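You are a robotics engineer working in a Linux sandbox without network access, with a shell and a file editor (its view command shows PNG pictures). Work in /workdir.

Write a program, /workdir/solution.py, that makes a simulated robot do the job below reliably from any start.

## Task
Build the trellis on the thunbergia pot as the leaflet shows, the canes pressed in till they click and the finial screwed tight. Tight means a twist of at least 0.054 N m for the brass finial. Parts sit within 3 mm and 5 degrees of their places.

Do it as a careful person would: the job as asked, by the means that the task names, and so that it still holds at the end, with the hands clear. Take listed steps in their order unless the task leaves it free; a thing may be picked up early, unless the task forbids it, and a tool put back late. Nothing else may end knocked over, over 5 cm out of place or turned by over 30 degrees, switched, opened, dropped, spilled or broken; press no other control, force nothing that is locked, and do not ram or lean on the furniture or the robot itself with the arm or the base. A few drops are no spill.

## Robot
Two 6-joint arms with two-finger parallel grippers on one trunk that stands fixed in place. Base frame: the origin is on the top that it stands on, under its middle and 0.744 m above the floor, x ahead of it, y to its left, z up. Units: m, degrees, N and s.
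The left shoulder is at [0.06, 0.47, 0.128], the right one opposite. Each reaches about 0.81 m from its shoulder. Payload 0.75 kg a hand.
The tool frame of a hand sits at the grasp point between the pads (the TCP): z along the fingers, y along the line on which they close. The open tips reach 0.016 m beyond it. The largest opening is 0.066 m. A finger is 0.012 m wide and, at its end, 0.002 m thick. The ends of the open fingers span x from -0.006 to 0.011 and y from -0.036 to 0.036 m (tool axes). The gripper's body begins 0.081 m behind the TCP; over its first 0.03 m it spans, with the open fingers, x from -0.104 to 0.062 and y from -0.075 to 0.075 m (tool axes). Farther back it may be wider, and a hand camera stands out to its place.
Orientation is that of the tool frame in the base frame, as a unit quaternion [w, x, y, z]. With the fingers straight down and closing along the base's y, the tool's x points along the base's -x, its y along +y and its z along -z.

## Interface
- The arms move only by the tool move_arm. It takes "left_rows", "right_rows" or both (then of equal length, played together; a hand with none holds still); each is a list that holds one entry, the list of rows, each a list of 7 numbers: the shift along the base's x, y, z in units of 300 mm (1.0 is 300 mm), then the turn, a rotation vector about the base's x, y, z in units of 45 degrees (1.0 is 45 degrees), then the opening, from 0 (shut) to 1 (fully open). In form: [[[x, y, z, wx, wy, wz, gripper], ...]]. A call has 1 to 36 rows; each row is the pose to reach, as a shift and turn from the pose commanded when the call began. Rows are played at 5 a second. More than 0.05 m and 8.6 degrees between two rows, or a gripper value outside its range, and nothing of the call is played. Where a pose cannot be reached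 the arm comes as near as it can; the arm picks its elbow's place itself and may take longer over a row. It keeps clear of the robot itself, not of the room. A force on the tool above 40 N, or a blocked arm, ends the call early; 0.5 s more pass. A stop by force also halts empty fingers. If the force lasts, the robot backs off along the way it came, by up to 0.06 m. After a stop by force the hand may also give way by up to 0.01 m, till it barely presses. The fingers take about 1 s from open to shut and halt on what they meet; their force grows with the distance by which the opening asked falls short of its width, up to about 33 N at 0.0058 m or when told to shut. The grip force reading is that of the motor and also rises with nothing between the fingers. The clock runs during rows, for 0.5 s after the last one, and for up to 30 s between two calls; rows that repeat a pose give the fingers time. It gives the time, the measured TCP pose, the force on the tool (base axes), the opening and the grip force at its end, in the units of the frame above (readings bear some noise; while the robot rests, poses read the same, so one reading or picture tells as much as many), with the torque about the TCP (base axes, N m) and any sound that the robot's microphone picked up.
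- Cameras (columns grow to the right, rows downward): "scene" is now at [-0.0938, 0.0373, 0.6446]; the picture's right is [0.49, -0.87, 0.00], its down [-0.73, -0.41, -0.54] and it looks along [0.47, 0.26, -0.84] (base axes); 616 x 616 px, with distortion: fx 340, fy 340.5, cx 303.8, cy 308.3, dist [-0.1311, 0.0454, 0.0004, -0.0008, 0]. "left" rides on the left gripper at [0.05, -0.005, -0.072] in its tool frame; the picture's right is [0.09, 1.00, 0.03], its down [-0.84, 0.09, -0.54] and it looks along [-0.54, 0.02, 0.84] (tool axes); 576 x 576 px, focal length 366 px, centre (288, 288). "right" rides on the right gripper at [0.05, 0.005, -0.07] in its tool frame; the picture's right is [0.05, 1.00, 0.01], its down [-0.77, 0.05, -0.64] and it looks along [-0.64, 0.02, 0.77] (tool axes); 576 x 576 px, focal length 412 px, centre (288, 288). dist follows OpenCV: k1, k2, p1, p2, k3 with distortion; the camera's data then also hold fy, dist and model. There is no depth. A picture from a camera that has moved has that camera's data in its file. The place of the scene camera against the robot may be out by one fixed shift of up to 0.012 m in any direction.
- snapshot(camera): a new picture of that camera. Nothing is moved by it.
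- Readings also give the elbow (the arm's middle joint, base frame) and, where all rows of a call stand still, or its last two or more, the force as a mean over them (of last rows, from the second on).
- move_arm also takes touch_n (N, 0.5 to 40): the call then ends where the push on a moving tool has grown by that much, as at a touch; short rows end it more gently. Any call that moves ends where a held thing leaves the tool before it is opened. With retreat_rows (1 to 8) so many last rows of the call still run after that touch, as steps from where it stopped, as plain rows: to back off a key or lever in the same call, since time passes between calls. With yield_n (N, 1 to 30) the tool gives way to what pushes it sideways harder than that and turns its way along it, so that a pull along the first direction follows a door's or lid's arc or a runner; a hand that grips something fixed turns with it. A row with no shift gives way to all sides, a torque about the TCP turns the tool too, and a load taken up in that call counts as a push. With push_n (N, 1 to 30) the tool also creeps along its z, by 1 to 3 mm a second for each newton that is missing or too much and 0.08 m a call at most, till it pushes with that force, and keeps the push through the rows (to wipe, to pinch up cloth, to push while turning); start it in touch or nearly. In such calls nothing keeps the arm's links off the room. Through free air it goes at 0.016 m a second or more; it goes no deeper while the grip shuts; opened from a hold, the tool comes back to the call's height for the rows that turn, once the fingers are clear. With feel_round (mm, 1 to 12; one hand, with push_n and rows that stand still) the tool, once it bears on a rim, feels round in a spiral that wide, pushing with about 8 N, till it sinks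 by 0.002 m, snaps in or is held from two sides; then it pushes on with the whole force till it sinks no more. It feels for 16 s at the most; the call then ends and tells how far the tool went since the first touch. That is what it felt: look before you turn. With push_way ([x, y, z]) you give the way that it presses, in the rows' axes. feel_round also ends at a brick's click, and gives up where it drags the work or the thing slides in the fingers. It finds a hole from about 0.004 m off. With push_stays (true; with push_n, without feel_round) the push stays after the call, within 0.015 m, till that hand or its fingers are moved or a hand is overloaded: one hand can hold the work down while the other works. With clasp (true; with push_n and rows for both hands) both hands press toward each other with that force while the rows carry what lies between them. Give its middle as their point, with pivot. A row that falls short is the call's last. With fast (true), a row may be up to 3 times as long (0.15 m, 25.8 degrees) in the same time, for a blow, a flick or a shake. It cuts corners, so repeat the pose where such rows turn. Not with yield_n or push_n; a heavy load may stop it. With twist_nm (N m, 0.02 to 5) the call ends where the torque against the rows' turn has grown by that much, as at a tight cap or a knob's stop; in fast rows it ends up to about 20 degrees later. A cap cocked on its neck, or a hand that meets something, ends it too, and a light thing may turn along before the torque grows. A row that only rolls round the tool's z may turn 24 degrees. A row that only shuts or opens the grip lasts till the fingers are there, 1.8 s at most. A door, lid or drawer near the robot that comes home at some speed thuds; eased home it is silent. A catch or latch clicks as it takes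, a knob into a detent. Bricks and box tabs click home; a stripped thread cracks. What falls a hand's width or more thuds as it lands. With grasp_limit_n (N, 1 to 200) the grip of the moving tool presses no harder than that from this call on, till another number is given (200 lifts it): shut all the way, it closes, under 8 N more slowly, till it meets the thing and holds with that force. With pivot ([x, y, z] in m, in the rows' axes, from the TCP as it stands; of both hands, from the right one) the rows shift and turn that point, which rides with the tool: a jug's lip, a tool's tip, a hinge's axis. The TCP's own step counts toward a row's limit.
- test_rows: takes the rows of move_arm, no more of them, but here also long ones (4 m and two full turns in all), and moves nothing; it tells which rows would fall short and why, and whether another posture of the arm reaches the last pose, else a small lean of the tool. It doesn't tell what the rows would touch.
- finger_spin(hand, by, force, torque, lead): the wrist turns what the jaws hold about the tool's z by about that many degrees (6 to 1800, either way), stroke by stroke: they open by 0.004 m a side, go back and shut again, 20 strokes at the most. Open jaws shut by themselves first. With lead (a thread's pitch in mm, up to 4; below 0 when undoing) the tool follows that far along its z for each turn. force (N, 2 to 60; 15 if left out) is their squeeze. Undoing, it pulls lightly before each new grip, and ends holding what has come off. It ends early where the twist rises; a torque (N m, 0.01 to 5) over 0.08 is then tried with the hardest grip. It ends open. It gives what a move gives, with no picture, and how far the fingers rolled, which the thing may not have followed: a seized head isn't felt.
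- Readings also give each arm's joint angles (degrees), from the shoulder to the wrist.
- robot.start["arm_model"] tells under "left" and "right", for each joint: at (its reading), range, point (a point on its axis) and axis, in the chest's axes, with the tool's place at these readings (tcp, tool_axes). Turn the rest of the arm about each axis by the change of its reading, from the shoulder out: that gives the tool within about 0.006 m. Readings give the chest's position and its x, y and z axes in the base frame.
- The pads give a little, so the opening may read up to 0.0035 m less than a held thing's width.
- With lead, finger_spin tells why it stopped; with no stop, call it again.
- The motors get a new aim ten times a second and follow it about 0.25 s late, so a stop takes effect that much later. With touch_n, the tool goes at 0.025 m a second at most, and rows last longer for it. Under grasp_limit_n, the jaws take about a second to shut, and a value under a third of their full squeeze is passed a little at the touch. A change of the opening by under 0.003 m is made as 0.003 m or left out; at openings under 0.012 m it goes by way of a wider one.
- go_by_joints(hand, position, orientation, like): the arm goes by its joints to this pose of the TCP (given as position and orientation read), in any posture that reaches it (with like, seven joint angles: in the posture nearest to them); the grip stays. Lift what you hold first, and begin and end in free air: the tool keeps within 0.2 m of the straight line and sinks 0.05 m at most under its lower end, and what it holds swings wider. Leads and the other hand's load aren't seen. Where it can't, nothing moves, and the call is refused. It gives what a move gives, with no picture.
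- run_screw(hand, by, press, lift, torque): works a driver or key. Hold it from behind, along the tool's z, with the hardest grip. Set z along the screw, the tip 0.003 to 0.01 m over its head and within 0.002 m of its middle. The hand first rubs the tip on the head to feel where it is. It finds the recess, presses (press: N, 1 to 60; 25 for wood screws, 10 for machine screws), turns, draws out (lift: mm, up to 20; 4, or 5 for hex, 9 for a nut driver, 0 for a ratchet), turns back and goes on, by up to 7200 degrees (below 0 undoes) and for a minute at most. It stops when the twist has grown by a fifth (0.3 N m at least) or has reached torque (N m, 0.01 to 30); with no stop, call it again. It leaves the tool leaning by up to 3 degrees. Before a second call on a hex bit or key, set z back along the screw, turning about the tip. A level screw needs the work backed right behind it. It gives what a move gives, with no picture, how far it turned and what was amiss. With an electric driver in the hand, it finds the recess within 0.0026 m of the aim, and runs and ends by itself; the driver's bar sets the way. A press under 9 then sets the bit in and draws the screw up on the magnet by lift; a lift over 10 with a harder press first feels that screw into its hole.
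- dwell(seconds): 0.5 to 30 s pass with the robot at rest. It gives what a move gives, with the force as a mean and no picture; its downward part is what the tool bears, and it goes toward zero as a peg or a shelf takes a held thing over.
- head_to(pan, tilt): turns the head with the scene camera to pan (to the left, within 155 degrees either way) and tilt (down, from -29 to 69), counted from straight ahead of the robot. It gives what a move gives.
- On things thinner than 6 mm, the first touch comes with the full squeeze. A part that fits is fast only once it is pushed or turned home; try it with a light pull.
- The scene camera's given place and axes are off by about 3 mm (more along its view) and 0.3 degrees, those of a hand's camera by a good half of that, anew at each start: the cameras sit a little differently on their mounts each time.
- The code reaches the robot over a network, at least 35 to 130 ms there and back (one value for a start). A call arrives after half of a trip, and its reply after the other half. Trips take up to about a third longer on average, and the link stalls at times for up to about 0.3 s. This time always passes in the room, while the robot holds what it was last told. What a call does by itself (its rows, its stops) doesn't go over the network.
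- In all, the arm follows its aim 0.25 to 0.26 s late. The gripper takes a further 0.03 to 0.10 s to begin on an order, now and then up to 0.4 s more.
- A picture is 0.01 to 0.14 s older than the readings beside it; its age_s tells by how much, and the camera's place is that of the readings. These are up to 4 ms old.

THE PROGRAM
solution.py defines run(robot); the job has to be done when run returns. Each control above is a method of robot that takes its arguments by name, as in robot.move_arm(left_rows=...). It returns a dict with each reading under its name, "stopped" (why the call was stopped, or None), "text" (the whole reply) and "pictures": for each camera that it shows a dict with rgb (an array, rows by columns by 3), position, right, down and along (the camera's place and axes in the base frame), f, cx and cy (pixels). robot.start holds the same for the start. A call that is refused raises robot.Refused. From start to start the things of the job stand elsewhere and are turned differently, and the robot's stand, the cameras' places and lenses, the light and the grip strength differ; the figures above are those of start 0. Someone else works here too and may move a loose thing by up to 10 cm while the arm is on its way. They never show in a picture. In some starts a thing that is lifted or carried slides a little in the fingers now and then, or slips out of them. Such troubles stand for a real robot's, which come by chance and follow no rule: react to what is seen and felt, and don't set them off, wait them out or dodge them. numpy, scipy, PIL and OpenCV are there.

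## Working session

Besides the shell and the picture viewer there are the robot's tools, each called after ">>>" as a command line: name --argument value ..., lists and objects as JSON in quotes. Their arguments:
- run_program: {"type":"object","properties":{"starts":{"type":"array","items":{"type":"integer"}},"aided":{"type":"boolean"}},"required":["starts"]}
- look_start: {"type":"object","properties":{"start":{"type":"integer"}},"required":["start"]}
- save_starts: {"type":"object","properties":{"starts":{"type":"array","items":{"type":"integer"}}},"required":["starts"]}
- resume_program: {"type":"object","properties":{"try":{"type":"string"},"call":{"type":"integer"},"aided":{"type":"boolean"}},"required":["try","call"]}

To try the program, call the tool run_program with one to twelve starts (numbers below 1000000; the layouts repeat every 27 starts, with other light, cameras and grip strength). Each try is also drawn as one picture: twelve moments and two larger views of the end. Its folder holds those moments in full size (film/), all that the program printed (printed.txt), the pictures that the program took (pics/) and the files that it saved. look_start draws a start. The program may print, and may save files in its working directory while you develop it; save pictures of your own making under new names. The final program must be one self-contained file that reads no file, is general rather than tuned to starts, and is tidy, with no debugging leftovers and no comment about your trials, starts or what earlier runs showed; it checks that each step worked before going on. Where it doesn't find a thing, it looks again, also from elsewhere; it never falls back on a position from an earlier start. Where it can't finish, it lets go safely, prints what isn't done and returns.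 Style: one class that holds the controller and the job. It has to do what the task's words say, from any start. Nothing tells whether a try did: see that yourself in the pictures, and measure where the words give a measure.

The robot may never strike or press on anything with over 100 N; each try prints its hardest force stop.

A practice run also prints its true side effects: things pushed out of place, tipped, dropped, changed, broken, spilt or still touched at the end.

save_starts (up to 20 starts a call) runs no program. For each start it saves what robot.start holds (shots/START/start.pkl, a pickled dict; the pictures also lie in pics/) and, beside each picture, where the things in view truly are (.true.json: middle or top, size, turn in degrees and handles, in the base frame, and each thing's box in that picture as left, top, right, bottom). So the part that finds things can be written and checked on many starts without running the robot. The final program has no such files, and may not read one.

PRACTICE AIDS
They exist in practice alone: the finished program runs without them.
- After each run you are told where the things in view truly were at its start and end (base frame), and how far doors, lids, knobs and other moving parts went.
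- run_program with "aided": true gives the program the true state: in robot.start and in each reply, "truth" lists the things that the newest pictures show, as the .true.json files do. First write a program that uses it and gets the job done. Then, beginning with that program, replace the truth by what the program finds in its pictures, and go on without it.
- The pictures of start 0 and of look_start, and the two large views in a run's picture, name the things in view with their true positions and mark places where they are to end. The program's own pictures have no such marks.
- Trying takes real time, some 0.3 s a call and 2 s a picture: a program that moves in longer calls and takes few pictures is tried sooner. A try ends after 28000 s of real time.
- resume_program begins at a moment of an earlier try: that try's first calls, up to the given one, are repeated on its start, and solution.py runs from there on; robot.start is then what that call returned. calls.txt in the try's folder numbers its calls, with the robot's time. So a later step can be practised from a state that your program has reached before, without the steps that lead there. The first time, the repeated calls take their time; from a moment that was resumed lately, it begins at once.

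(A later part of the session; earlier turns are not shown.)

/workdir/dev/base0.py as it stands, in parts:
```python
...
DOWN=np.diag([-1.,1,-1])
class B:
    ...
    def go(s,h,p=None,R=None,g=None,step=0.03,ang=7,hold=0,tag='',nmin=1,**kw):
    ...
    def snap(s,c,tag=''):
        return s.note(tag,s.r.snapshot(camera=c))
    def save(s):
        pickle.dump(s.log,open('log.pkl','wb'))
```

View /workdir/dev/a.png

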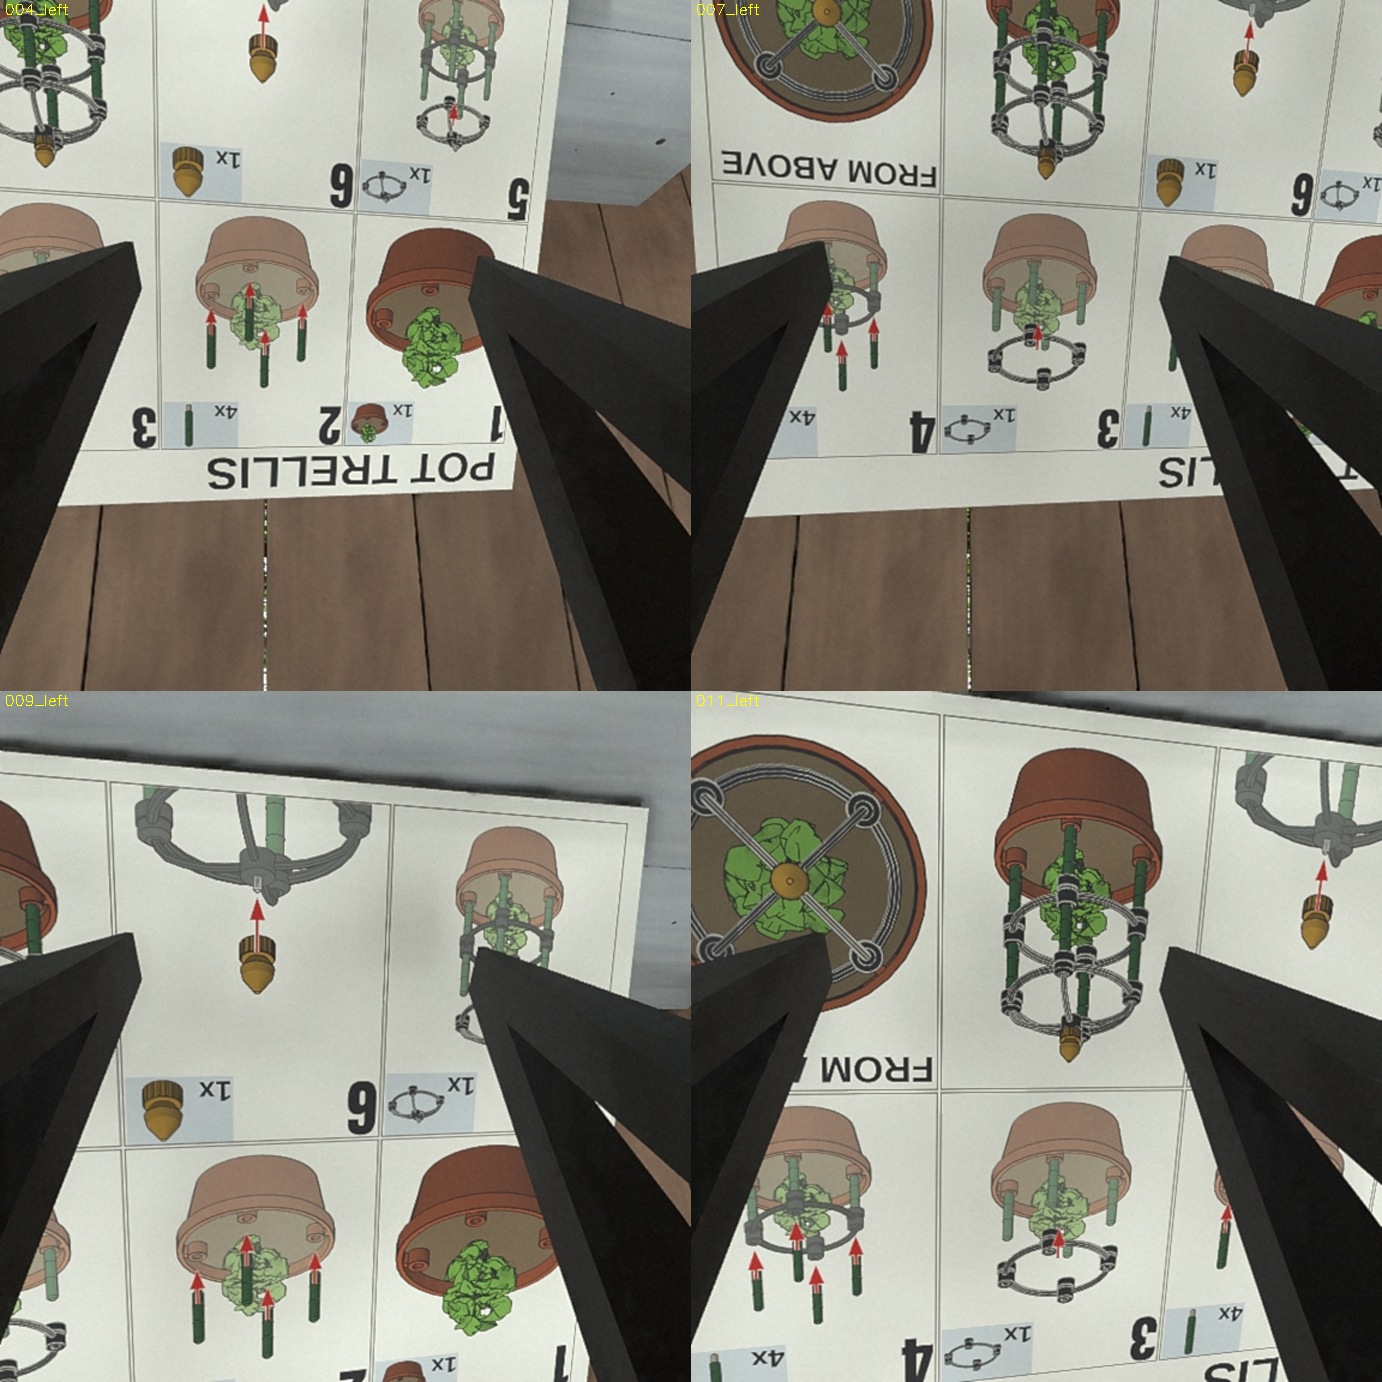

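View /workdir/dev/b.png

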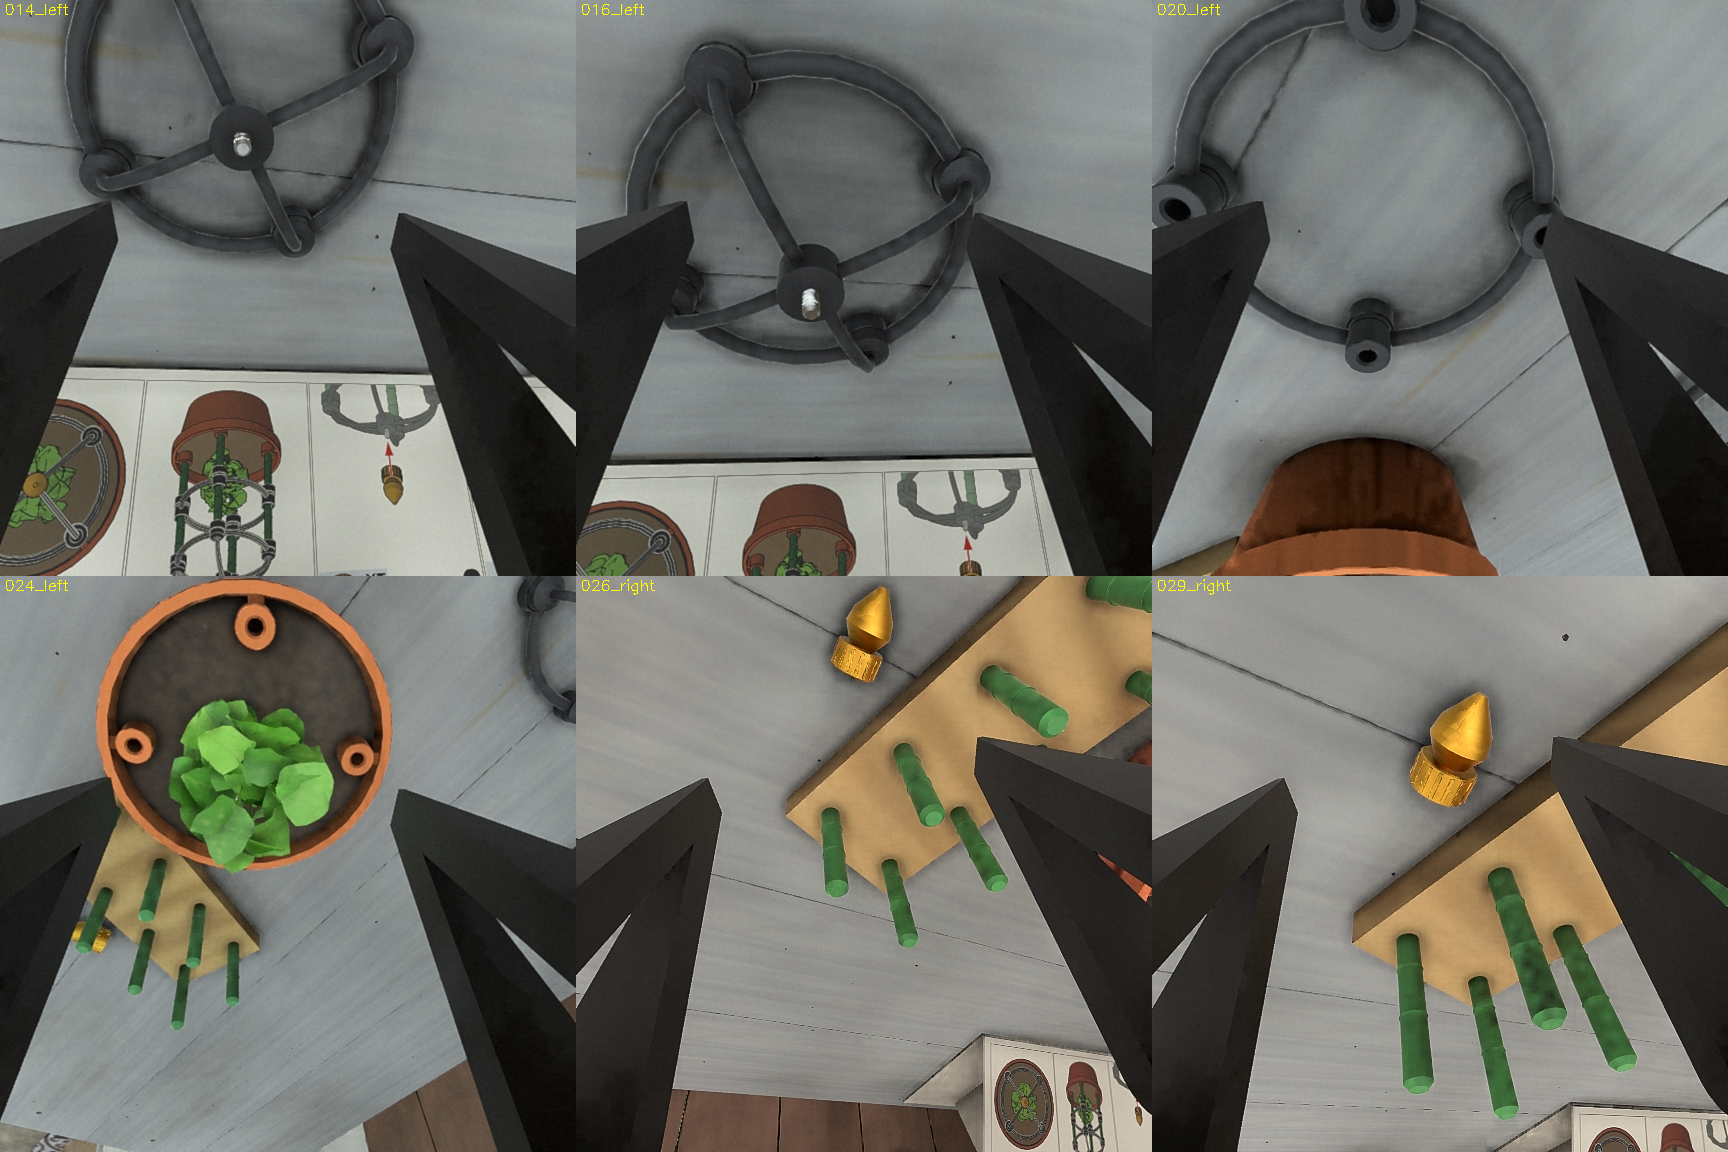

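```bash
cd /workdir; cat > dev/geo.py <<'E'
import numpy as np, cv2, json, pickle
from scipy.spatial.transform import Rotation as Rot
def quat_R(q): return Rot.from_quat([q[1],q[2],q[3],q[0]]).as_matrix()
def rz(d): return Rot.from_euler('z',d,degrees=True).as_matrix()
def ry(d): return Rot.from_euler('y',d,degrees=True).as_matrix()
def rx(d): return Rot.from_euler('x',d,degrees=True).as_matrix()
class Cam:
    def __init__(s,p):
        s.p=np.array(p['position'],float); R=np.array([p['right'],p['down'],p['along']],float).T
        u,_,vt=np.linalg.svd(R); s.R=u@vt
        s.f=p['f']; s.fy=p.get('fy',p['f']); s.c=np.array([p['cx'],p['cy']]); s.d=np.array(p.get('dist',np.zeros(5)),float); s.rgb=p.get('rgb')
    def proj(s,X):
        Y=(np.atleast_2d(X)-s.p)@s.R; x=Y[:,0]/Y[:,2]; y=Y[:,1]/Y[:,2]; k1,k2,p1,p2,k3=s.d[:5]
        r2=x*x+y*y; g=1+k1*r2+k2*r2**2+k3*r2**3
        xd=x*g+2*p1*x*y+p2*(r2+2*x*x); yd=y*g+p1*(r2+2*y*y)+2*p2*x*y
        return np.stack([xd*s.f+s.c[0],yd*s.fy+s.c[1]],1)
    def ray(s,uv):
        K=np.array([[s.f,0,s.c[0]],[0,s.fy,s.c[1]],[0,0,1]])
        n=cv2.undistortPointsIter(np.array(uv,float).reshape(-1,1,2),K,s.d,None,None,(3,50,1e-9)).reshape(-1,2)
        return np.c_[n,np.ones(len(n))]@s.R.T
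    def onz(s,uv,z):
        r=s.ray(uv); return s.p+r*((z-s.p[2])/r[:,2])[:,None]
E
cat > dev/reach.py <<'E'
from geo import *
S={'L':np.array([0.06,0.47]),'R':np.array([0.06,-0.47])}
def tilt(d,z,L=0.595):
    for t in range(0,91):
        a=np.radians(t)
        if np.hypot(d-0.2*np.sin(a),z+0.2*np.cos(a)-0.128)<=L: return t
    return 99
tl=set()
for s in range(27):
    T=json.load(open(f'../shots/{s}/pics/000_scene.true.json'))['things']
    d=pickle.load(open(f'../shots/{s}/start.pkl','rb'))
    g=lambda n:[np.array(t['centre'][:2]) for t in T if n in t['name']]
    tl|={(t['name'],t['tilt']) for t in T}
    pot=g('pot')[0]; out=f'{s:2d}'
    for h in 'LR':
        D=lambda p:np.linalg.norm(p-S[h])
        cs=sorted(D(c) for c in g('trellis cane'))
        out+=f" | {h} pot {D(pot):.3f} lo {tilt(D(pot)+.06,.17):2d} up {tilt(D(pot)+.06,.26):2d} fin {tilt(D(pot),.31):2d} canes {cs[0]:.2f}-{cs[-1]:.2f} t{tilt(cs[3],.09):2d},{tilt(cs[-1],.09):2d} h {D(g('hoop')[0]):.2f} c {D(g('crown')[0]):.2f} f {D(g('finial')[0]):.2f}"
    print(out)
print(tl)
for s in (0,1,2,5,7,12):
    d=pickle.load(open(f'../shots/{s}/start.pkl','rb')); print(s,{k:(np.round(v,3) if k!='model' else v) for k,v in d['pictures']['scene'].items() if k not in('rgb','right','down','along')})
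    for h in('left','right'):
        c=Cam(d['pictures'][h]); R=quat_R(d[h+'_orientation']); print('   ',h,((c.p-d[h+'_position'])@R).round(4),(R.T@c.R)[:,2].round(3),c.f,c.c,c.d)
d=pickle.load(open(f'../shots/0/start.pkl','rb')); c=Cam(d['pictures']['scene']); print(c.onz([[352,473],[322,473],[384,473]],0),c.onz([[235,318],[186,281],[65,387],[138,443]],0))
E
cd dev; python3 reach.py
```

```text
 0 | L pot 0.260 lo  0 up  0 fin  0 canes 0.33-0.51 t 0, 0 h 0.39 c 0.57 f 0.15 | R pot 0.777 lo 99 up 99 fin 99 canes 0.46-0.62 t 0,14 h 1.00 c 0.97 f 0.79
 1 | L pot 0.322 lo  0 up  0 fin  0 canes 0.26-0.43 t 0, 0 h 0.28 c 0.48 f 0.54 | R pot 0.698 lo 63 up 75 fin 61 canes 0.51-0.68 t 6,30 h 0.95 c 0.96 f 0.41
 2 | L pot 0.204 lo  0 up  0 fin  0 canes 0.23-0.41 t 0, 0 h 0.45 c 0.48 f 0.56 | R pot 0.814 lo 99 up 99 fin 99 canes 0.54-0.71 t16,40 h 0.66 c 0.92 f 0.53
 3 | L pot 0.432 lo  0 up  0 fin  0 canes 0.31-0.48 t 0, 0 h 0.37 c 0.53 f 0.58 | R pot 0.691 lo 61 up 72 fin 59 canes 0.47-0.63 t 0,18 h 1.01 c 0.89 f 0.38
 4 | L pot 0.331 lo  0 up  0 fin  0 canes 0.46-0.64 t 0,18 h 0.31 c 0.53 f 0.61 | R pot 0.651 lo 47 up 57 fin 48 canes 0.36-0.50 t 0, 0 h 0.92 c 0.78 f 0.33
 5 | L pot 0.461 lo  0 up  8 fin  2 canes 0.62-0.70 t20,37 h 0.19 c 0.35 f 0.74 | R pot 0.572 lo 24 up 36 fin 29 canes 0.27-0.42 t 0, 0 h 0.83 c 0.88 f 0.43
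 6 | L pot 0.398 lo  0 up  0 fin  0 canes 0.36-0.54 t 0, 0 h 0.28 c 0.52 f 0.19 | R pot 0.663 lo 51 up 61 fin 51 canes 0.45-0.60 t 0, 7 h 1.00 c 0.89 f 0.76
 7 | L pot 0.469 lo  0 up 10 fin  4 canes 0.63-0.69 t18,34 h 0.21 c 0.22 f 0.61 | R pot 0.549 lo 18 up 30 fin 24 canes 0.25-0.37 t 0, 0 h 0.74 c 0.84 f 0.47
 8 | L pot 0.318 lo  0 up  0 fin  0 canes 0.36-0.54 t 0, 0 h 0.29 c 0.52 f 0.57 | R pot 0.721 lo 76 up 99 fin 68 canes 0.45-0.59 t 0, 4 h 0.99 c 0.89 f 0.38
 9 | L pot 0.472 lo  0 up 11 fin  5 canes 0.56-0.67 t12,27 h 0.22 c 0.43 f 0.58 | R pot 0.584 lo 28 up 39 fin 32 canes 0.35-0.48 t 0, 0 h 0.73 c 0.85 f 0.36
10 | L pot 0.204 lo  0 up  0 fin  0 canes 0.41-0.57 t 0, 0 h 0.47 c 0.45 f 0.51 | R pot 0.801 lo 99 up 99 fin 99 canes 0.46-0.54 t 0, 0 h 1.02 c 0.75 f 0.59
11 | L pot 0.327 lo  0 up  0 fin  0 canes 0.39-0.56 t 0, 0 h 0.24 c 0.53 f 0.42 | R pot 0.707 lo 68 up 80 fin 64 canes 0.42-0.57 t 0, 0 h 0.95 c 0.88 f 0.58
12 | L pot 0.517 lo 10 up 22 fin 16 canes 0.61-0.78 t35,67 h 0.29 c 0.46 f 0.76 | R pot 0.491 lo  3 up 16 fin 10 canes 0.30-0.38 t 0, 0 h 0.67 c 0.75 f 0.25
13 | L pot 0.268 lo  0 up  0 fin  0 canes 0.39-0.57 t 0, 0 h 0.36 c 0.51 f 0.40 | R pot 0.741 lo 99 up 99 fin 76 canes 0.40-0.57 t 0, 0 h 0.93 c 0.87 f 0.57
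14 | L pot 0.420 lo  0 up  0 fin  0 canes 0.66-0.74 t31,49 h 0.19 c 0.36 f 0.51 | R pot 0.616 lo 36 up 47 fin 39 canes 0.29-0.47 t 0, 0 h 0.80 c 0.94 f 0.44
15 | L pot 0.419 lo  0 up  0 fin  0 canes 0.59-0.67 t12,27 h 0.19 c 0.26 f 0.55 | R pot 0.539 lo 16 up 28 fin 22 canes 0.27-0.40 t 0, 0 h 0.75 c 0.92 f 0.54
16 | L pot 0.408 lo  0 up  0 fin  0 canes 0.54-0.67 t 7,27 h 0.20 c 0.32 f 0.38 | R pot 0.605 lo 33 up 44 fin 37 canes 0.38-0.50 t 0, 0 h 0.74 c 0.78 f 0.56
17 | L pot 0.337 lo  0 up  0 fin  0 canes 0.34-0.51 t 0, 0 h 0.27 c 0.46 f 0.59 | R pot 0.692 lo 61 up 72 fin 59 canes 0.47-0.60 t 0, 9 h 0.95 c 0.86 f 0.36
18 | L pot 0.291 lo  0 up  0 fin  0 canes 0.34-0.53 t 0, 0 h 0.37 c 0.52 f 0.55 | R pot 0.737 lo 99 up 99 fin 74 canes 0.47-0.61 t 0,11 h 0.95 c 0.77 f 0.42
19 | L pot 0.454 lo  0 up  6 fin  0 canes 0.61-0.72 t27,43 h 0.23 c 0.45 f 0.72 | R pot 0.566 lo 23 up 34 fin 28 canes 0.26-0.44 t 0, 0 h 0.80 c 0.81 f 0.47
20 | L pot 0.480 lo  0 up 13 fin  7 canes 0.29-0.46 t 0, 0 h 0.32 c 0.50 f 0.42 | R pot 0.635 lo 42 up 53 fin 44 canes 0.50-0.65 t 0,23 h 1.06 c 0.90 f 0.54
21 | L pot 0.464 lo  0 up  9 fin  3 canes 0.38-0.56 t 0, 0 h 0.25 c 0.54 f 0.27 | R pot 0.637 lo 42 up 53 fin 45 canes 0.43-0.60 t 0, 8 h 1.01 c 0.80 f 0.68
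22 | L pot 0.452 lo  0 up  6 fin  0 canes 0.28-0.45 t 0, 0 h 0.43 c 0.60 f 0.40 | R pot 0.696 lo 63 up 74 fin 60 canes 0.50-0.66 t 2,25 h 1.01 c 0.92 f 0.61
23 | L pot 0.458 lo  0 up  7 fin  1 canes 0.57-0.68 t15,30 h 0.28 c 0.38 f 0.75 | R pot 0.565 lo 23 up 34 fin 28 canes 0.33-0.45 t 0, 0 h 0.75 c 0.90 f 0.39
24 | L pot 0.505 lo  7 up 19 fin 13 canes 0.32-0.49 t 0, 0 h 0.30 c 0.38 f 0.64 | R pot 0.638 lo 43 up 53 fin 45 canes 0.46-0.63 t 0,17 h 0.73 c 0.99 f 0.45
25 | L pot 0.230 lo  0 up  0 fin  0 canes 0.28-0.44 t 0, 0 h 0.32 c 0.49 f 0.55 | R pot 0.779 lo 99 up 99 fin 99 canes 0.51-0.67 t 4,26 h 1.00 c 0.93 f 0.40
26 | L pot 0.211 lo  0 up  0 fin  0 canes 0.37-0.56 t 0, 0 h 0.45 c 0.43 f 0.47 | R pot 0.806 lo 99 up 99 fin 99 canes 0.42-0.58 t 0, 2 h 1.07 c 0.81 f 0.62
{('trellis hoop', 0), ('trellis cane', 0), ('thunbergia pot', 0), ('trellis crown', 0), ('leaflet', 0), ('brass finial', 90), ('cane block', 0)}
0 {'position': array([-0.094,  0.037,  0.645]), 'f': np.float64(340.0), 'cx': np.float64(303.8), 'cy': np.float64(308.3), 'fy': np.float64(340.5), 'dist': array([-0.131,  0.045,  0.   , -0.001,  0.   ]), 'model': 'radial', 'age_s': np.float64(0.036)}
    left [ 0.0508 -0.0048 -0.0713] [-0.539  0.02   0.842] 366.3 [288. 288.] [0. 0. 0. 0. 0.]
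    right [ 0.051   0.0052 -0.0708] [-0.641  0.021  0.767] 412.1 [288. 288.] [0. 0. 0. 0. 0.]
1 {'position': array([-0.094,  0.025,  0.639]), 'f': np.float64(383.9), 'cx': np.float64(299.2), 'cy': np.float64(320.2), 'fy': np.float64(384.8), 'dist': array([-0.097,  0.013,  0.001,  0.   ,  0.   ]), 'model': 'radial', 'age_s': np.float64(0.047)}
    left [ 0.0461 -0.0014 -0.0722] [-0.561 -0.026  0.827] 377.2 [288. 288.] [0. 0. 0. 0. 0.]
    right [ 0.0485 -0.0002 -0.0723] [-0.606  0.029  0.795] 412.3 [288. 288.] [0. 0. 0. 0. 0.]
2 {'position': array([-0.093,  0.038,  0.646]), 'f': np.float64(294.9), 'cx': np.float64(312.2), 'cy': np.float64(309.3), 'fy': np.float64(293.8), 'dist': array([-0.143,  0.035, -0.001, -0.   ,  0.   ]), 'model': 'radial', 'age_s': np.float64(0.027)}
    left [ 0.0547  0.0009 -0.0727] [-0.575 -0.022  0.818] 387.4 [288. 288.] [0. 0. 0. 0. 0.]
    right [ 0.0479  0.0027 -0.0705] [-0.526  0.028  0.85 ] 359.3 [288. 288.] [0. 0. 0. 0. 0.]
5 {'position': array([-0.081,  0.014,  0.65 ]), 'f': np.float64(288.7), 'cx': np.float64(316.3), 'cy': np.float64(298.8), 'fy': np.float64(289.4), 'dist': array([-0.091,  0.022,  0.   ,  0.001,  0.   ]), 'model': 'radial', 'age_s': np.float64(0.041)}
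    left [ 0.0513 -0.0083 -0.0692] [-0.541  0.02   0.841] 427.9 [288. 288.] [0. 0. 0. 0. 0.]
    right [ 0.052   0.0066 -0.0716] [-0.611 -0.03   0.791] 352.8 [288. 288.] [0. 0. 0. 0. 0.]
7 {'position': array([-0.091,  0.018,  0.64 ]), 'f': np.float64(281.2), 'cx': np.float64(304.5), 'cy': np.float64(303.8), 'fy': np.float64(281.2), 'dist': array([-0.087,  0.021,  0.   ,  0.   ,  0.   ]), 'model': 'radial', 'age_s': np.float64(0.049)}
    left [ 0.0557  0.0024 -0.0735] [-0.598 -0.021  0.801] 355.6 [288. 288.] [0. 0. 0. 0. 0.]
    right [ 0.0513 -0.0018 -0.0736] [-0.562 -0.087  0.823] 401.1 [288. 288.] [0. 0. 0. 0. 0.]
12 {'position': array([-0.094,  0.014,  0.636]), 'f': np.float64(281.3), 'cx': np.float64(322.5), 'cy': np.float64(303.0), 'fy': np.float64(280.7), 'dist': array([-0.118,  0.029, -0.   , -0.001,  0.   ]), 'model': 'radial', 'age_s': np.float64(0.04)}
    left [ 0.0507 -0.0008 -0.0751] [-0.576  0.077  0.814] 432.6 [288. 288.] [0. 0. 0. 0. 0.]
    right [ 0.052   0.0017 -0.0752] [-0.641  0.004  0.767] 398.4 [288. 288.] [0. 0. 0. 0. 0.]
[[ 0.00791869 -0.00300542  0.        ]
 [-0.01754042  0.04340219  0.        ]
 [ 0.03481539 -0.05316039  0.        ]] [[ 0.16862684  0.36064762  0.        ]
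 [ 0.19451064  0.52604267  0.        ]
 [-0.14555448  0.57635136  0.        ]
 [-0.14556184  0.36315597  0.        ]]
```

```bash
cd /workdir; cat >> dev/base0.py <<'E'
SH={'left':np.array([0.06,0.47,0.128]),'right':np.array([0.06,-0.47,0.128])}
def ik(h,p,R):
    s=-1 if h=='left' else 1
    w=p-0.2*R[:,2]-SH[h]; az=np.degrees(np.arctan2(w[1],w[0])); r=np.hypot(w[0],w[1]); d=np.linalg.norm(w)
    a,b=np.hypot(.3,.06),.3
    if d>0.6: return None
    al=np.degrees(np.arccos((a*a+d*d-b*b)/(2*a*d))); be=np.degrees(np.arccos((a*a+b*b-d*d)/(2*a*b)))
    up=np.degrees(np.arctan2(r,w[2]))-al; q2=up-11.31; q4=180-be+11.31
    M=(rz(az)@ry(q2+q4)).T@R
    e=Rot.from_matrix(M).as_euler('ZYZ',degrees=True)
    q=np.array([s*az,q2,0,q4,s*e[0],e[1],s*e[2]])
    if abs(q[4])>100 or q[5]>122 or abs(q[6])>165 or q[1]>68: return None
    return q
def radial(h,p): return np.degrees(np.arctan2(p[1]-SH[h][1],p[0]-SH[h][0]))
def tool(yaw,tilt=0): return rz(yaw)@ry(-tilt)@DOWN
E
cat dev/base0.py > solution.py; cat >> solution.py <<'E'
def run(robot):
    b=B(robot); rng=np.random.default_rng(1)
    T=robot.start['truth']; g=lambda n:[t for t in T if n in t['name']]
    def views(h,c,n,zmin,dist,tag,tl=(-10,35)):
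        p=b.cmd[h][0].copy(); p[2]=max(p[2],0.24); b.go(h,p)
        k=0; V=[]
        for _ in range(5000):
            yaw=rng.uniform(-80,80); R=tool(radial(h,c)+yaw,rng.uniform(*tl))
            d=R@np.array([-np.sin(.30),0,np.cos(.30)]); cam=c-d*rng.uniform(*dist); p=cam-R@np.array([.05,0,-.072])
            if p[2]<zmin or ik(h,p,R) is None or np.hypot(*p[:2])<0.2: continue
            V.append((yaw,p,R))
            if len(V)==n: break
        V.sort(key=lambda v:v[0])
        for i,(yaw,p,R) in enumerate(V):
            if i==0 and p[2]<0.23: b.go(h,[p[0],p[1],0.23],R)
            b.go(h,p,R,hold=2,tag=tag); b.snap(h,tag)
        p=b.cmd[h][0].copy(); p[2]=max(p[2],0.24); b.go(h,p)
    pot=np.array(g('pot')[0]['centre']); 
    b.go('right',[0.25,-0.45,0.25],DOWN)
    views('left',np.array(g('crown')[0]['centre']),7,0.085,(0.15,0.24),'crown',(-10,50))
    views('left',np.array(g('hoop')[0]['centre']),7,0.06,(0.15,0.22),'hoop',(-10,30))
    views('left',pot,22,0.21,(0.2,0.3),'pot')
    b.go('left',[0.3,0.47,0.25],DOWN); b.snap('scene','scene')
    views('right',pot,10,0.21,(0.2,0.3),'pot',(0,55))
    views('right',np.array(g('finial')[0]['centre']),6,0.035,(0.11,0.15),'finial',(-10,30))
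    cn=g('trellis cane'); c=min(cn,key=lambda t:t['centre'][1]); p=np.array(c['centre']); top=c['foot_top_z'][1]
    R=tool(radial('right',p))
    b.go('right',[p[0],p[1],top+0.05],R,0.5,hold=2); b.snap('right','cane')
    b.go('right',[p[0],p[1],top-0.01],R,0.5,hold=2); b.snap('right','cane')
    b.go('right',g=0,hold=6); b.snap('right','cane')
    b.go('right',[p[0],p[1],top+0.05],step=0.01,hold=2); b.snap('right','cane')
    b.go('right',[0.3,-0.03,0.30],tool(70,30),hold=2); b.snap('right','cane')
    b.go('left',[0.3,0.12,0.27],tool(-80,40),hold=2); b.snap('left','cane')
    b.save()
E
```

```text
(no output)
```

>>> run_program --starts '[23]' --aided true

```text
start 23: the program ran to its end; ended at 150 s after 133 calls; force stops 0; side effects: tr cane8 is still touched; picture: runs/005_start23/film.png
truly, at the start (base frame, m): thunbergia pot middle [0.261, 0.058, 0.091], turned -102.0 degrees; trellis hoop middle [0.249, 0.26, 0.013], turned -3.0 degrees; trellis crown middle [0.423, 0.359, 0.03], turned 20.0 degrees; trellis cane middle [0.137, -0.091, 0.047], turned -120.0 degrees; trellis cane middle [0.197, -0.094, 0.047], turned -5.0 degrees; trellis cane middle [0.256, -0.096, 0.047], turned 22.0 degrees; trellis cane middle [0.316, -0.099, 0.047], turned -63.0 degrees; trellis cane middle [0.134, -0.151, 0.047], turned -75.0 degrees; trellis cane middle [0.194, -0.153, 0.047], turned -73.0 degrees; trellis cane middle [0.254, -0.156, 0.047], turned -138.0 degrees; trellis cane middle [0.314, -0.159, 0.047], turned -155.0 degrees; brass finial middle [0.355, -0.22, 0.01], turned 125.0 degrees; cane block middle [0.225, -0.125, 0.008], turned -92.0 degrees
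truly, at the end (base frame, m): thunbergia pot middle [0.261, 0.058, 0.091], turned -102.0 degrees; trellis hoop middle [0.249, 0.26, 0.013], turned -3.0 degrees; trellis crown middle [0.423, 0.359, 0.03], turned 20.0 degrees; trellis cane middle [0.136, -0.091, 0.047], turned -122.0 degrees; trellis cane middle [0.195, -0.095, 0.047], turned -6.0 degrees; trellis cane middle [0.255, -0.099, 0.047], turned 20.0 degrees; trellis cane middle [0.315, -0.104, 0.047], turned -65.0 degrees; trellis cane middle [0.131, -0.15, 0.047], turned -76.0 degrees; trellis cane middle [0.191, -0.154, 0.047], turned -74.0 degrees; trellis cane middle [0.251, -0.159, 0.047], turned -140.0 degrees; trellis cane middle [0.307, -0.014, 0.265], turned -140.0 degrees; brass finial middle [0.355, -0.22, 0.01], turned 125.0 degrees; cane block middle [0.223, -0.127, 0.008], turned -94.0 degrees
 0.3] op 0.066 0.0 stop None []
pot right t 110.6 cmd [ 0.304  -0.0433  0.2329] err mm [-0.5 -2.4 -1.8] rot [-0.2  1.3  0.2] F [-2.9, -3.9, -2.7] op 0.066 0.0 stop None []
pot right t 112.1 cmd [ 0.3237 -0.0359  0.2746] err mm [ 0.1 -0.7 -0.2] rot [-0.4  1.4 -0.2] F [-3.9, -5.3, -3.7] op 0.066 0.0 stop None []
 right t 113.0 cmd [ 0.3237 -0.0359  0.2746] err mm [ 0.2 -0.7 -0.3] rot [-0.4  1.4 -0.2] F [-5.2, -5.9, -4.0] op 0.066 0.0 stop None []
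 right t 113.8 cmd [ 0.3237 -0.0359  0.2746] err mm [ 0.2 -0.7 -0.3] rot [-0.4  1.4 -0.2] F [-5.5, -5.9, -3.1] op 0.066 0.1 stop None []
 right t 119.0 cmd [ 0.3696 -0.2293  0.23  ] err mm [ 1.7  3.3 -6.6] rot [-0.8  0.2  0.7] F [3.2, 3.2, 0.4] op 0.066 0.1 stop None []
finial right t 121.3 cmd [ 0.3696 -0.2293  0.0496] err mm [ 0.3 -2.4  5.2] rot [-0.5 -0.6 -0. ] F [0.2, 1.0, 0.7] op 0.066 0.2 stop None []
finial right t 123.2 cmd [ 0.3633 -0.2222  0.0508] err mm [-1.8 -2.3 -7.2] rot [-0.8  1.1 -0.3] F [3.8, 2.3, -0.4] op 0.066 0.1 stop None []
finial right t 126.1 cmd [ 0.3525 -0.2226  0.0798] err mm [-5.2 -4.  -8.8] rot [-0.5  1.5  0.2] F [0.6, 0.3, -2.4] op 0.066 0.0 stop None []
finial right t 128.1 cmd [ 0.3589 -0.2053  0.0485] err mm [-3.6 -3.   1.7] rot [ 0.5  0.9 -0.2] F [-2.5, -3.0, -0.2] op 0.066 0.0 stop None []
finial right t 130.2 cmd [ 0.355  -0.2204  0.0481] err mm [-2.1 -1.6 -6.3] rot [-0.5  1.9  0.4] F [3.4, 1.1, -0.8] op 0.066 0.1 stop None []
finial right t 131.9 cmd [ 0.3601 -0.232   0.0681] err mm [-3.9 -2.2  0.2] rot [ 0.   1.7 -0. ] F [-1.9, -0.5, -0.8] op 0.066 0.1 stop None []
 right t 133.7 cmd [ 0.3601 -0.232   0.24  ] err mm [  2.2   2.1 -12.3] rot [-0.5  2.9  0.5] F [0.7, 0.8, -1.9] op 0.066 0.1 stop None []
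 right t 136.7 cmd [ 0.314 -0.159  0.141] err mm [-1.7 -1.2  1.1] rot [0.6 0.4 0.2] F [-2.0, -4.0, -1.6] op 0.033 0.0 stop None []
 right t 138.4 cmd [ 0.314 -0.159  0.081] err mm [-0.7 -1.2  4.7] rot [ 0.7  0.2 -0.1] F [0.7, 0.1, 2.6] op 0.033 0.1 stop None []
 right t 140.8 cmd [ 0.314 -0.159  0.081] err mm [-0.5 -0.7  4.2] rot [ 0.8  0.1 -0.1] F [-0.8, -1.8, 2.8] op 0.0106 33.1 stop None []
 right t 143.3 cmd [ 0.314 -0.159  0.141] err mm [ -2.7  -2.2 -13.4] rot [-0.9  1.7  0.2] F [1.0, 0.6, -2.3] op 0.0106 32.7 stop None []
 right t 145.8 cmd [ 0.3  -0.03  0.3 ] err mm [-0.4 -2.1 -3. ] rot [-0.3  0.7  0. ] F [-2.1, -4.5, -2.3] op 0.0106 33.1 stop None []
 left t 149.5 cmd [0.3  0.12 0.27] err mm [-0.2  2.4  3.5] rot [ 0.   1.4 -0.4] F [-2.2, 2.5, -1.6] op 0.066 0.1 stop None []
```

```bash
cd /workdir; cat > dev/dump.py <<'E'
import pickle,sys,cv2,numpy as np
def load(run): return pickle.load(open(f'/workdir/runs/{run}/log.pkl','rb'))
def pics(log):
    out=[];last=None
    for tag,rep,cmd in log:
        if 'time' in rep: last=rep
        for c,p in rep.get('pictures',{}).items(): out.append(dict(tag=tag,cam=c,pic=p,read=last,truth=rep.get('truth'),cmd=cmd))
    return out
def mont(ims,cols,out,S=None):
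    ims=[cv2.resize(i,(S,S),interpolation=cv2.INTER_AREA if S<i.shape[0] else cv2.INTER_CUBIC) if S else i for i in ims]
    while len(ims)%cols: ims.append(np.zeros_like(ims[0]))
    cv2.imwrite(out,np.vstack([np.hstack(ims[i:i+cols]) for i in range(0,len(ims),cols)])[...,::-1])
E
cd dev; python3 -c "
from dump import *
P=pics(load('005_start23')); print([(i,p['tag']) for i,p in enumerate(P)])
mont([P[i]['pic']['rgb'] for i in (2,4,9,12,20,47,49,51,53,54,56,58)],4,'a.png',480)
for p in P[-5:]: print([t for t in p['truth'] if 'trellis cane' in t['name']][-1])
"
```

```text
[(0, 'crown'), (1, 'crown'), (2, 'crown'), (3, 'crown'), (4, 'crown'), (5, 'crown'), (6, 'crown'), (7, 'hoop'), (8, 'hoop'), (9, 'hoop'), (10, 'hoop'), (11, 'hoop'), (12, 'hoop'), (13, 'hoop'), (14, 'pot'), (15, 'pot'), (16, 'pot'), (17, 'pot'), (18, 'pot'), (19, 'pot'), (20, 'pot'), (21, 'pot'), (22, 'pot'), (23, 'pot'), (24, 'pot'), (25, 'pot'), (26, 'pot'), (27, 'pot'), (28, 'pot'), (29, 'pot'), (30, 'pot'), (31, 'pot'), (32, 'pot'), (33, 'pot'), (34, 'pot'), (35, 'pot'), (36, 'scene'), (37, 'pot'), (38, 'pot'), (39, 'pot'), (40, 'pot'), (41, 'pot'), (42, 'pot'), (43, 'pot'), (44, 'pot'), (45, 'pot'), (46, 'pot'), (47, 'finial'), (48, 'finial'), (49, 'finial'), (50, 'finial'), (51, 'finial'), (52, 'finial'), (53, 'cane'), (54, 'cane'), (55, 'cane'), (56, 'cane'), (57, 'cane'), (58, 'cane')]
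{'name': 'trellis cane', 'centre': [0.314, -0.159, 0.047], 'size': [0.012, 0.012, 0.087], 'yaw': -155.0, 'tilt': 0, 'foot_top_z': [0.004, 0.091]}
{'name': 'trellis cane', 'centre': [0.313, -0.158, 0.047], 'size': [0.012, 0.012, 0.087], 'yaw': -155.0, 'tilt': 1, 'foot_top_z': [0.004, 0.091]}
{'name': 'trellis cane', 'centre': [0.311, -0.162, 0.09], 'size': [0.012, 0.012, 0.087], 'yaw': -156.0, 'tilt': 2, 'foot_top_z': [0.046, 0.134]}
{'name': 'trellis cane', 'centre': [0.307, -0.014, 0.265], 'size': [0.012, 0.012, 0.087], 'yaw': -140.0, 'tilt': 29, 'foot_top_z': [0.223, 0.307]}
{'name': 'trellis cane', 'centre': [0.307, -0.014, 0.265], 'size': [0.012, 0.012, 0.087], 'yaw': -140.0, 'tilt': 29, 'foot_top_z': [0.223, 0.307]}
```

View /workdir/dev/a.png

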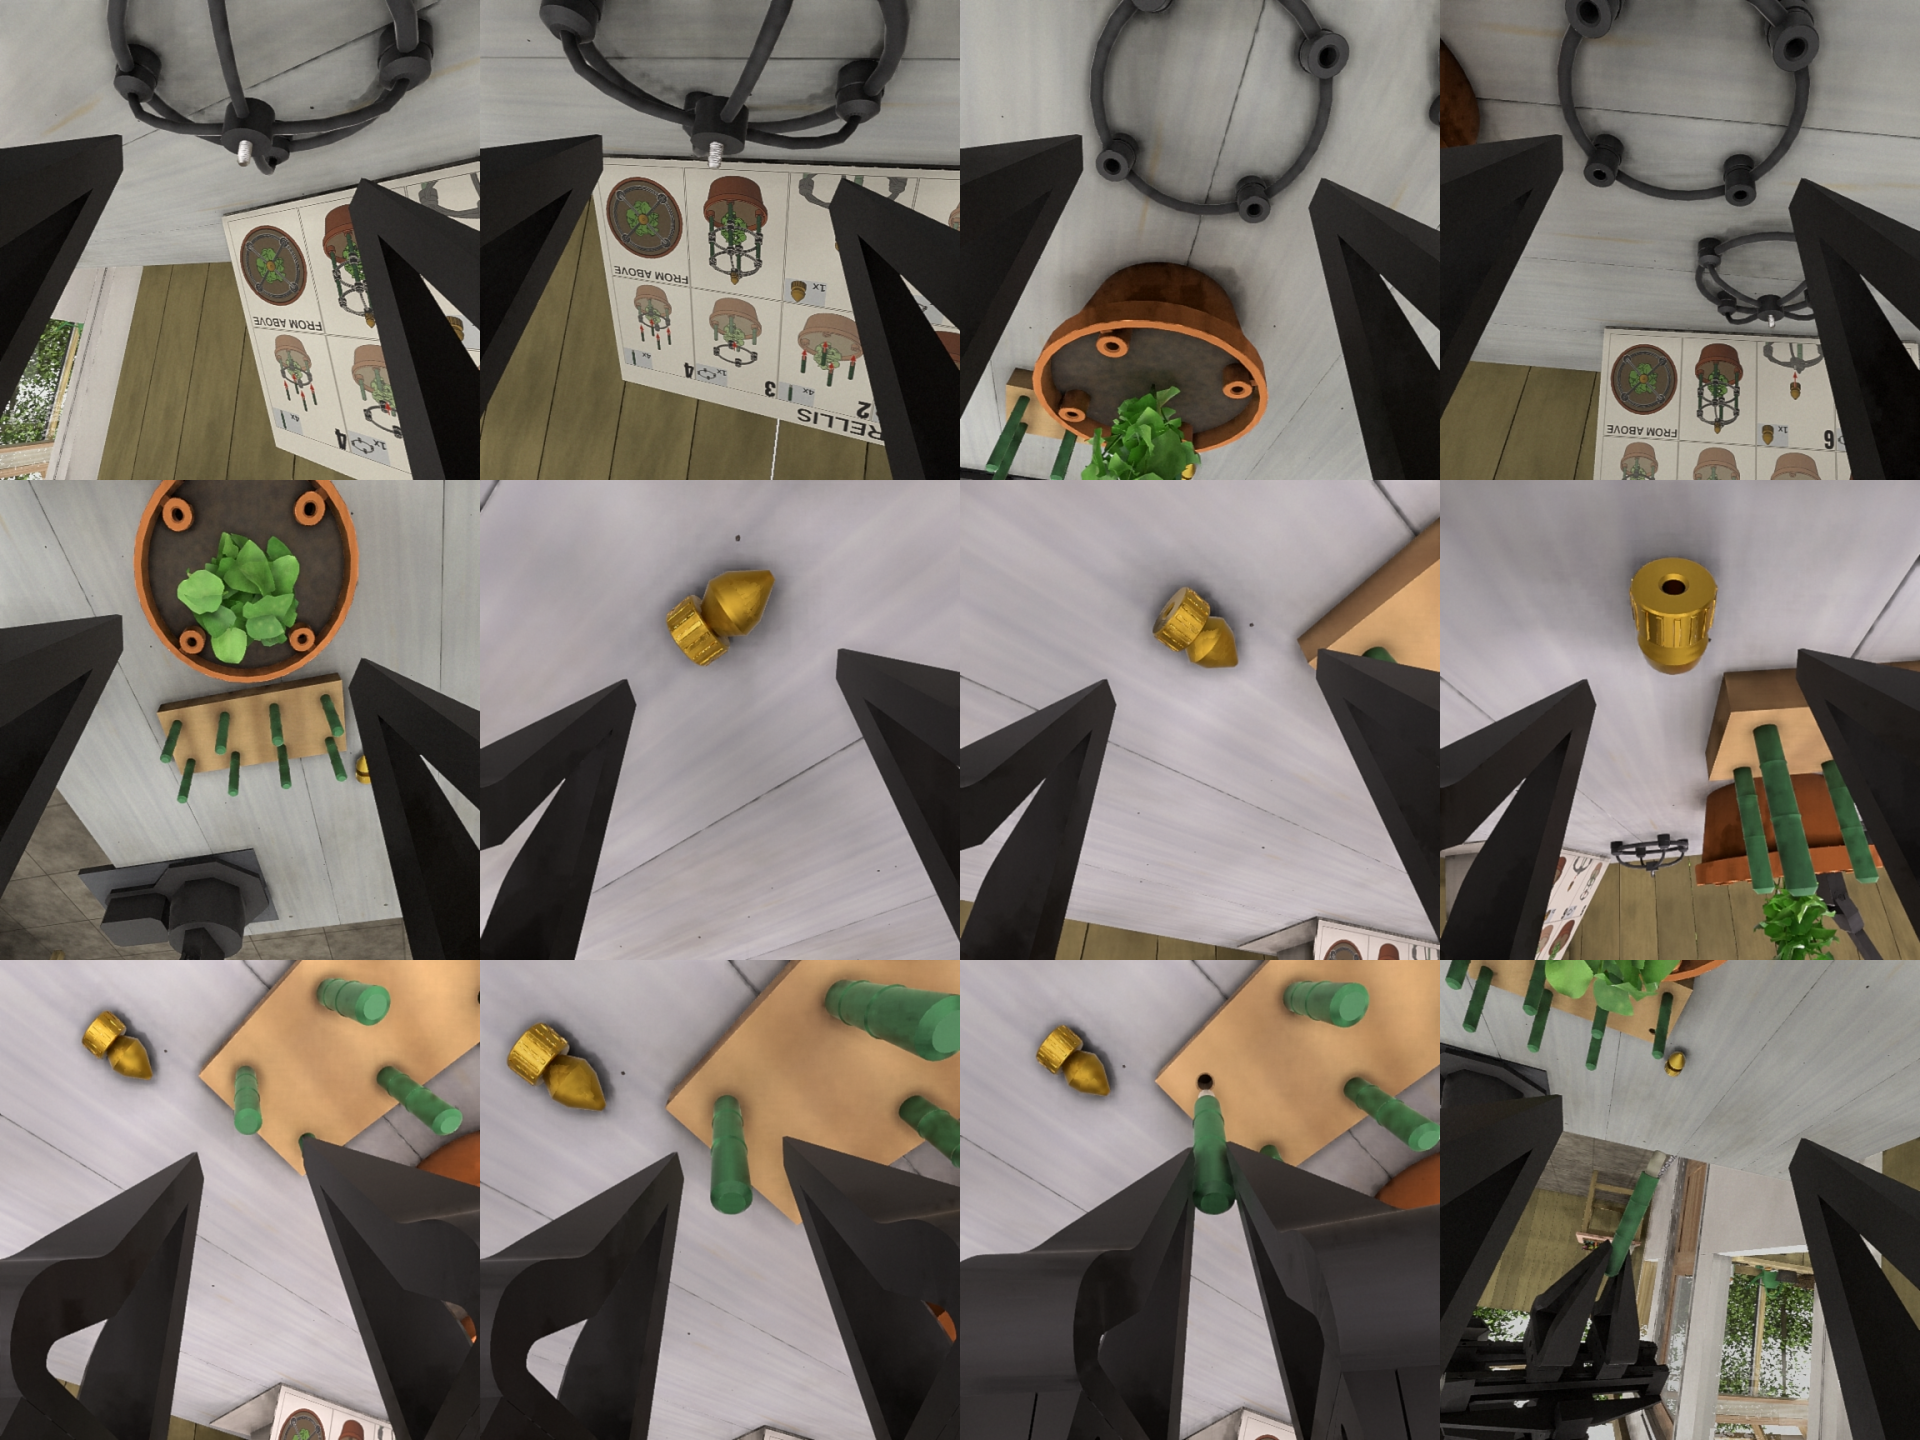

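```bash
cd /workdir/dev; cat > t1.py <<'E'
from dump import *; from geo import *
P=pics(load('005_start23'))
ims=[]
for i in (20,16,27,30,40,44):
    p=P[i]; c=Cam(p['pic']); im=p['pic']['rgb'].copy(); a=np.linspace(0,2*np.pi,60)
    C=np.array([0.261,0.058])
    for z,col in((0.07,(255,255,0)),(0.09,(0,255,255))):
        for uv in c.proj(np.c_[C[0]+.0885*np.cos(a),C[1]+.0885*np.sin(a),a*0+z]): cv2.circle(im,tuple(np.int32(uv)),1,col,-1)
        b=np.radians(-102+45*np.arange(8))
        for k,uv in enumerate(c.proj(np.c_[C[0]+.0615*np.cos(b),C[1]+.0615*np.sin(b),b*0+z])): cv2.circle(im,tuple(np.int32(uv)),3 if k%2 else 1,col,-1)
    ims.append(im)
mont(ims,3,'a.png')
E
python3 t1.py
```

```text
(no output)
```

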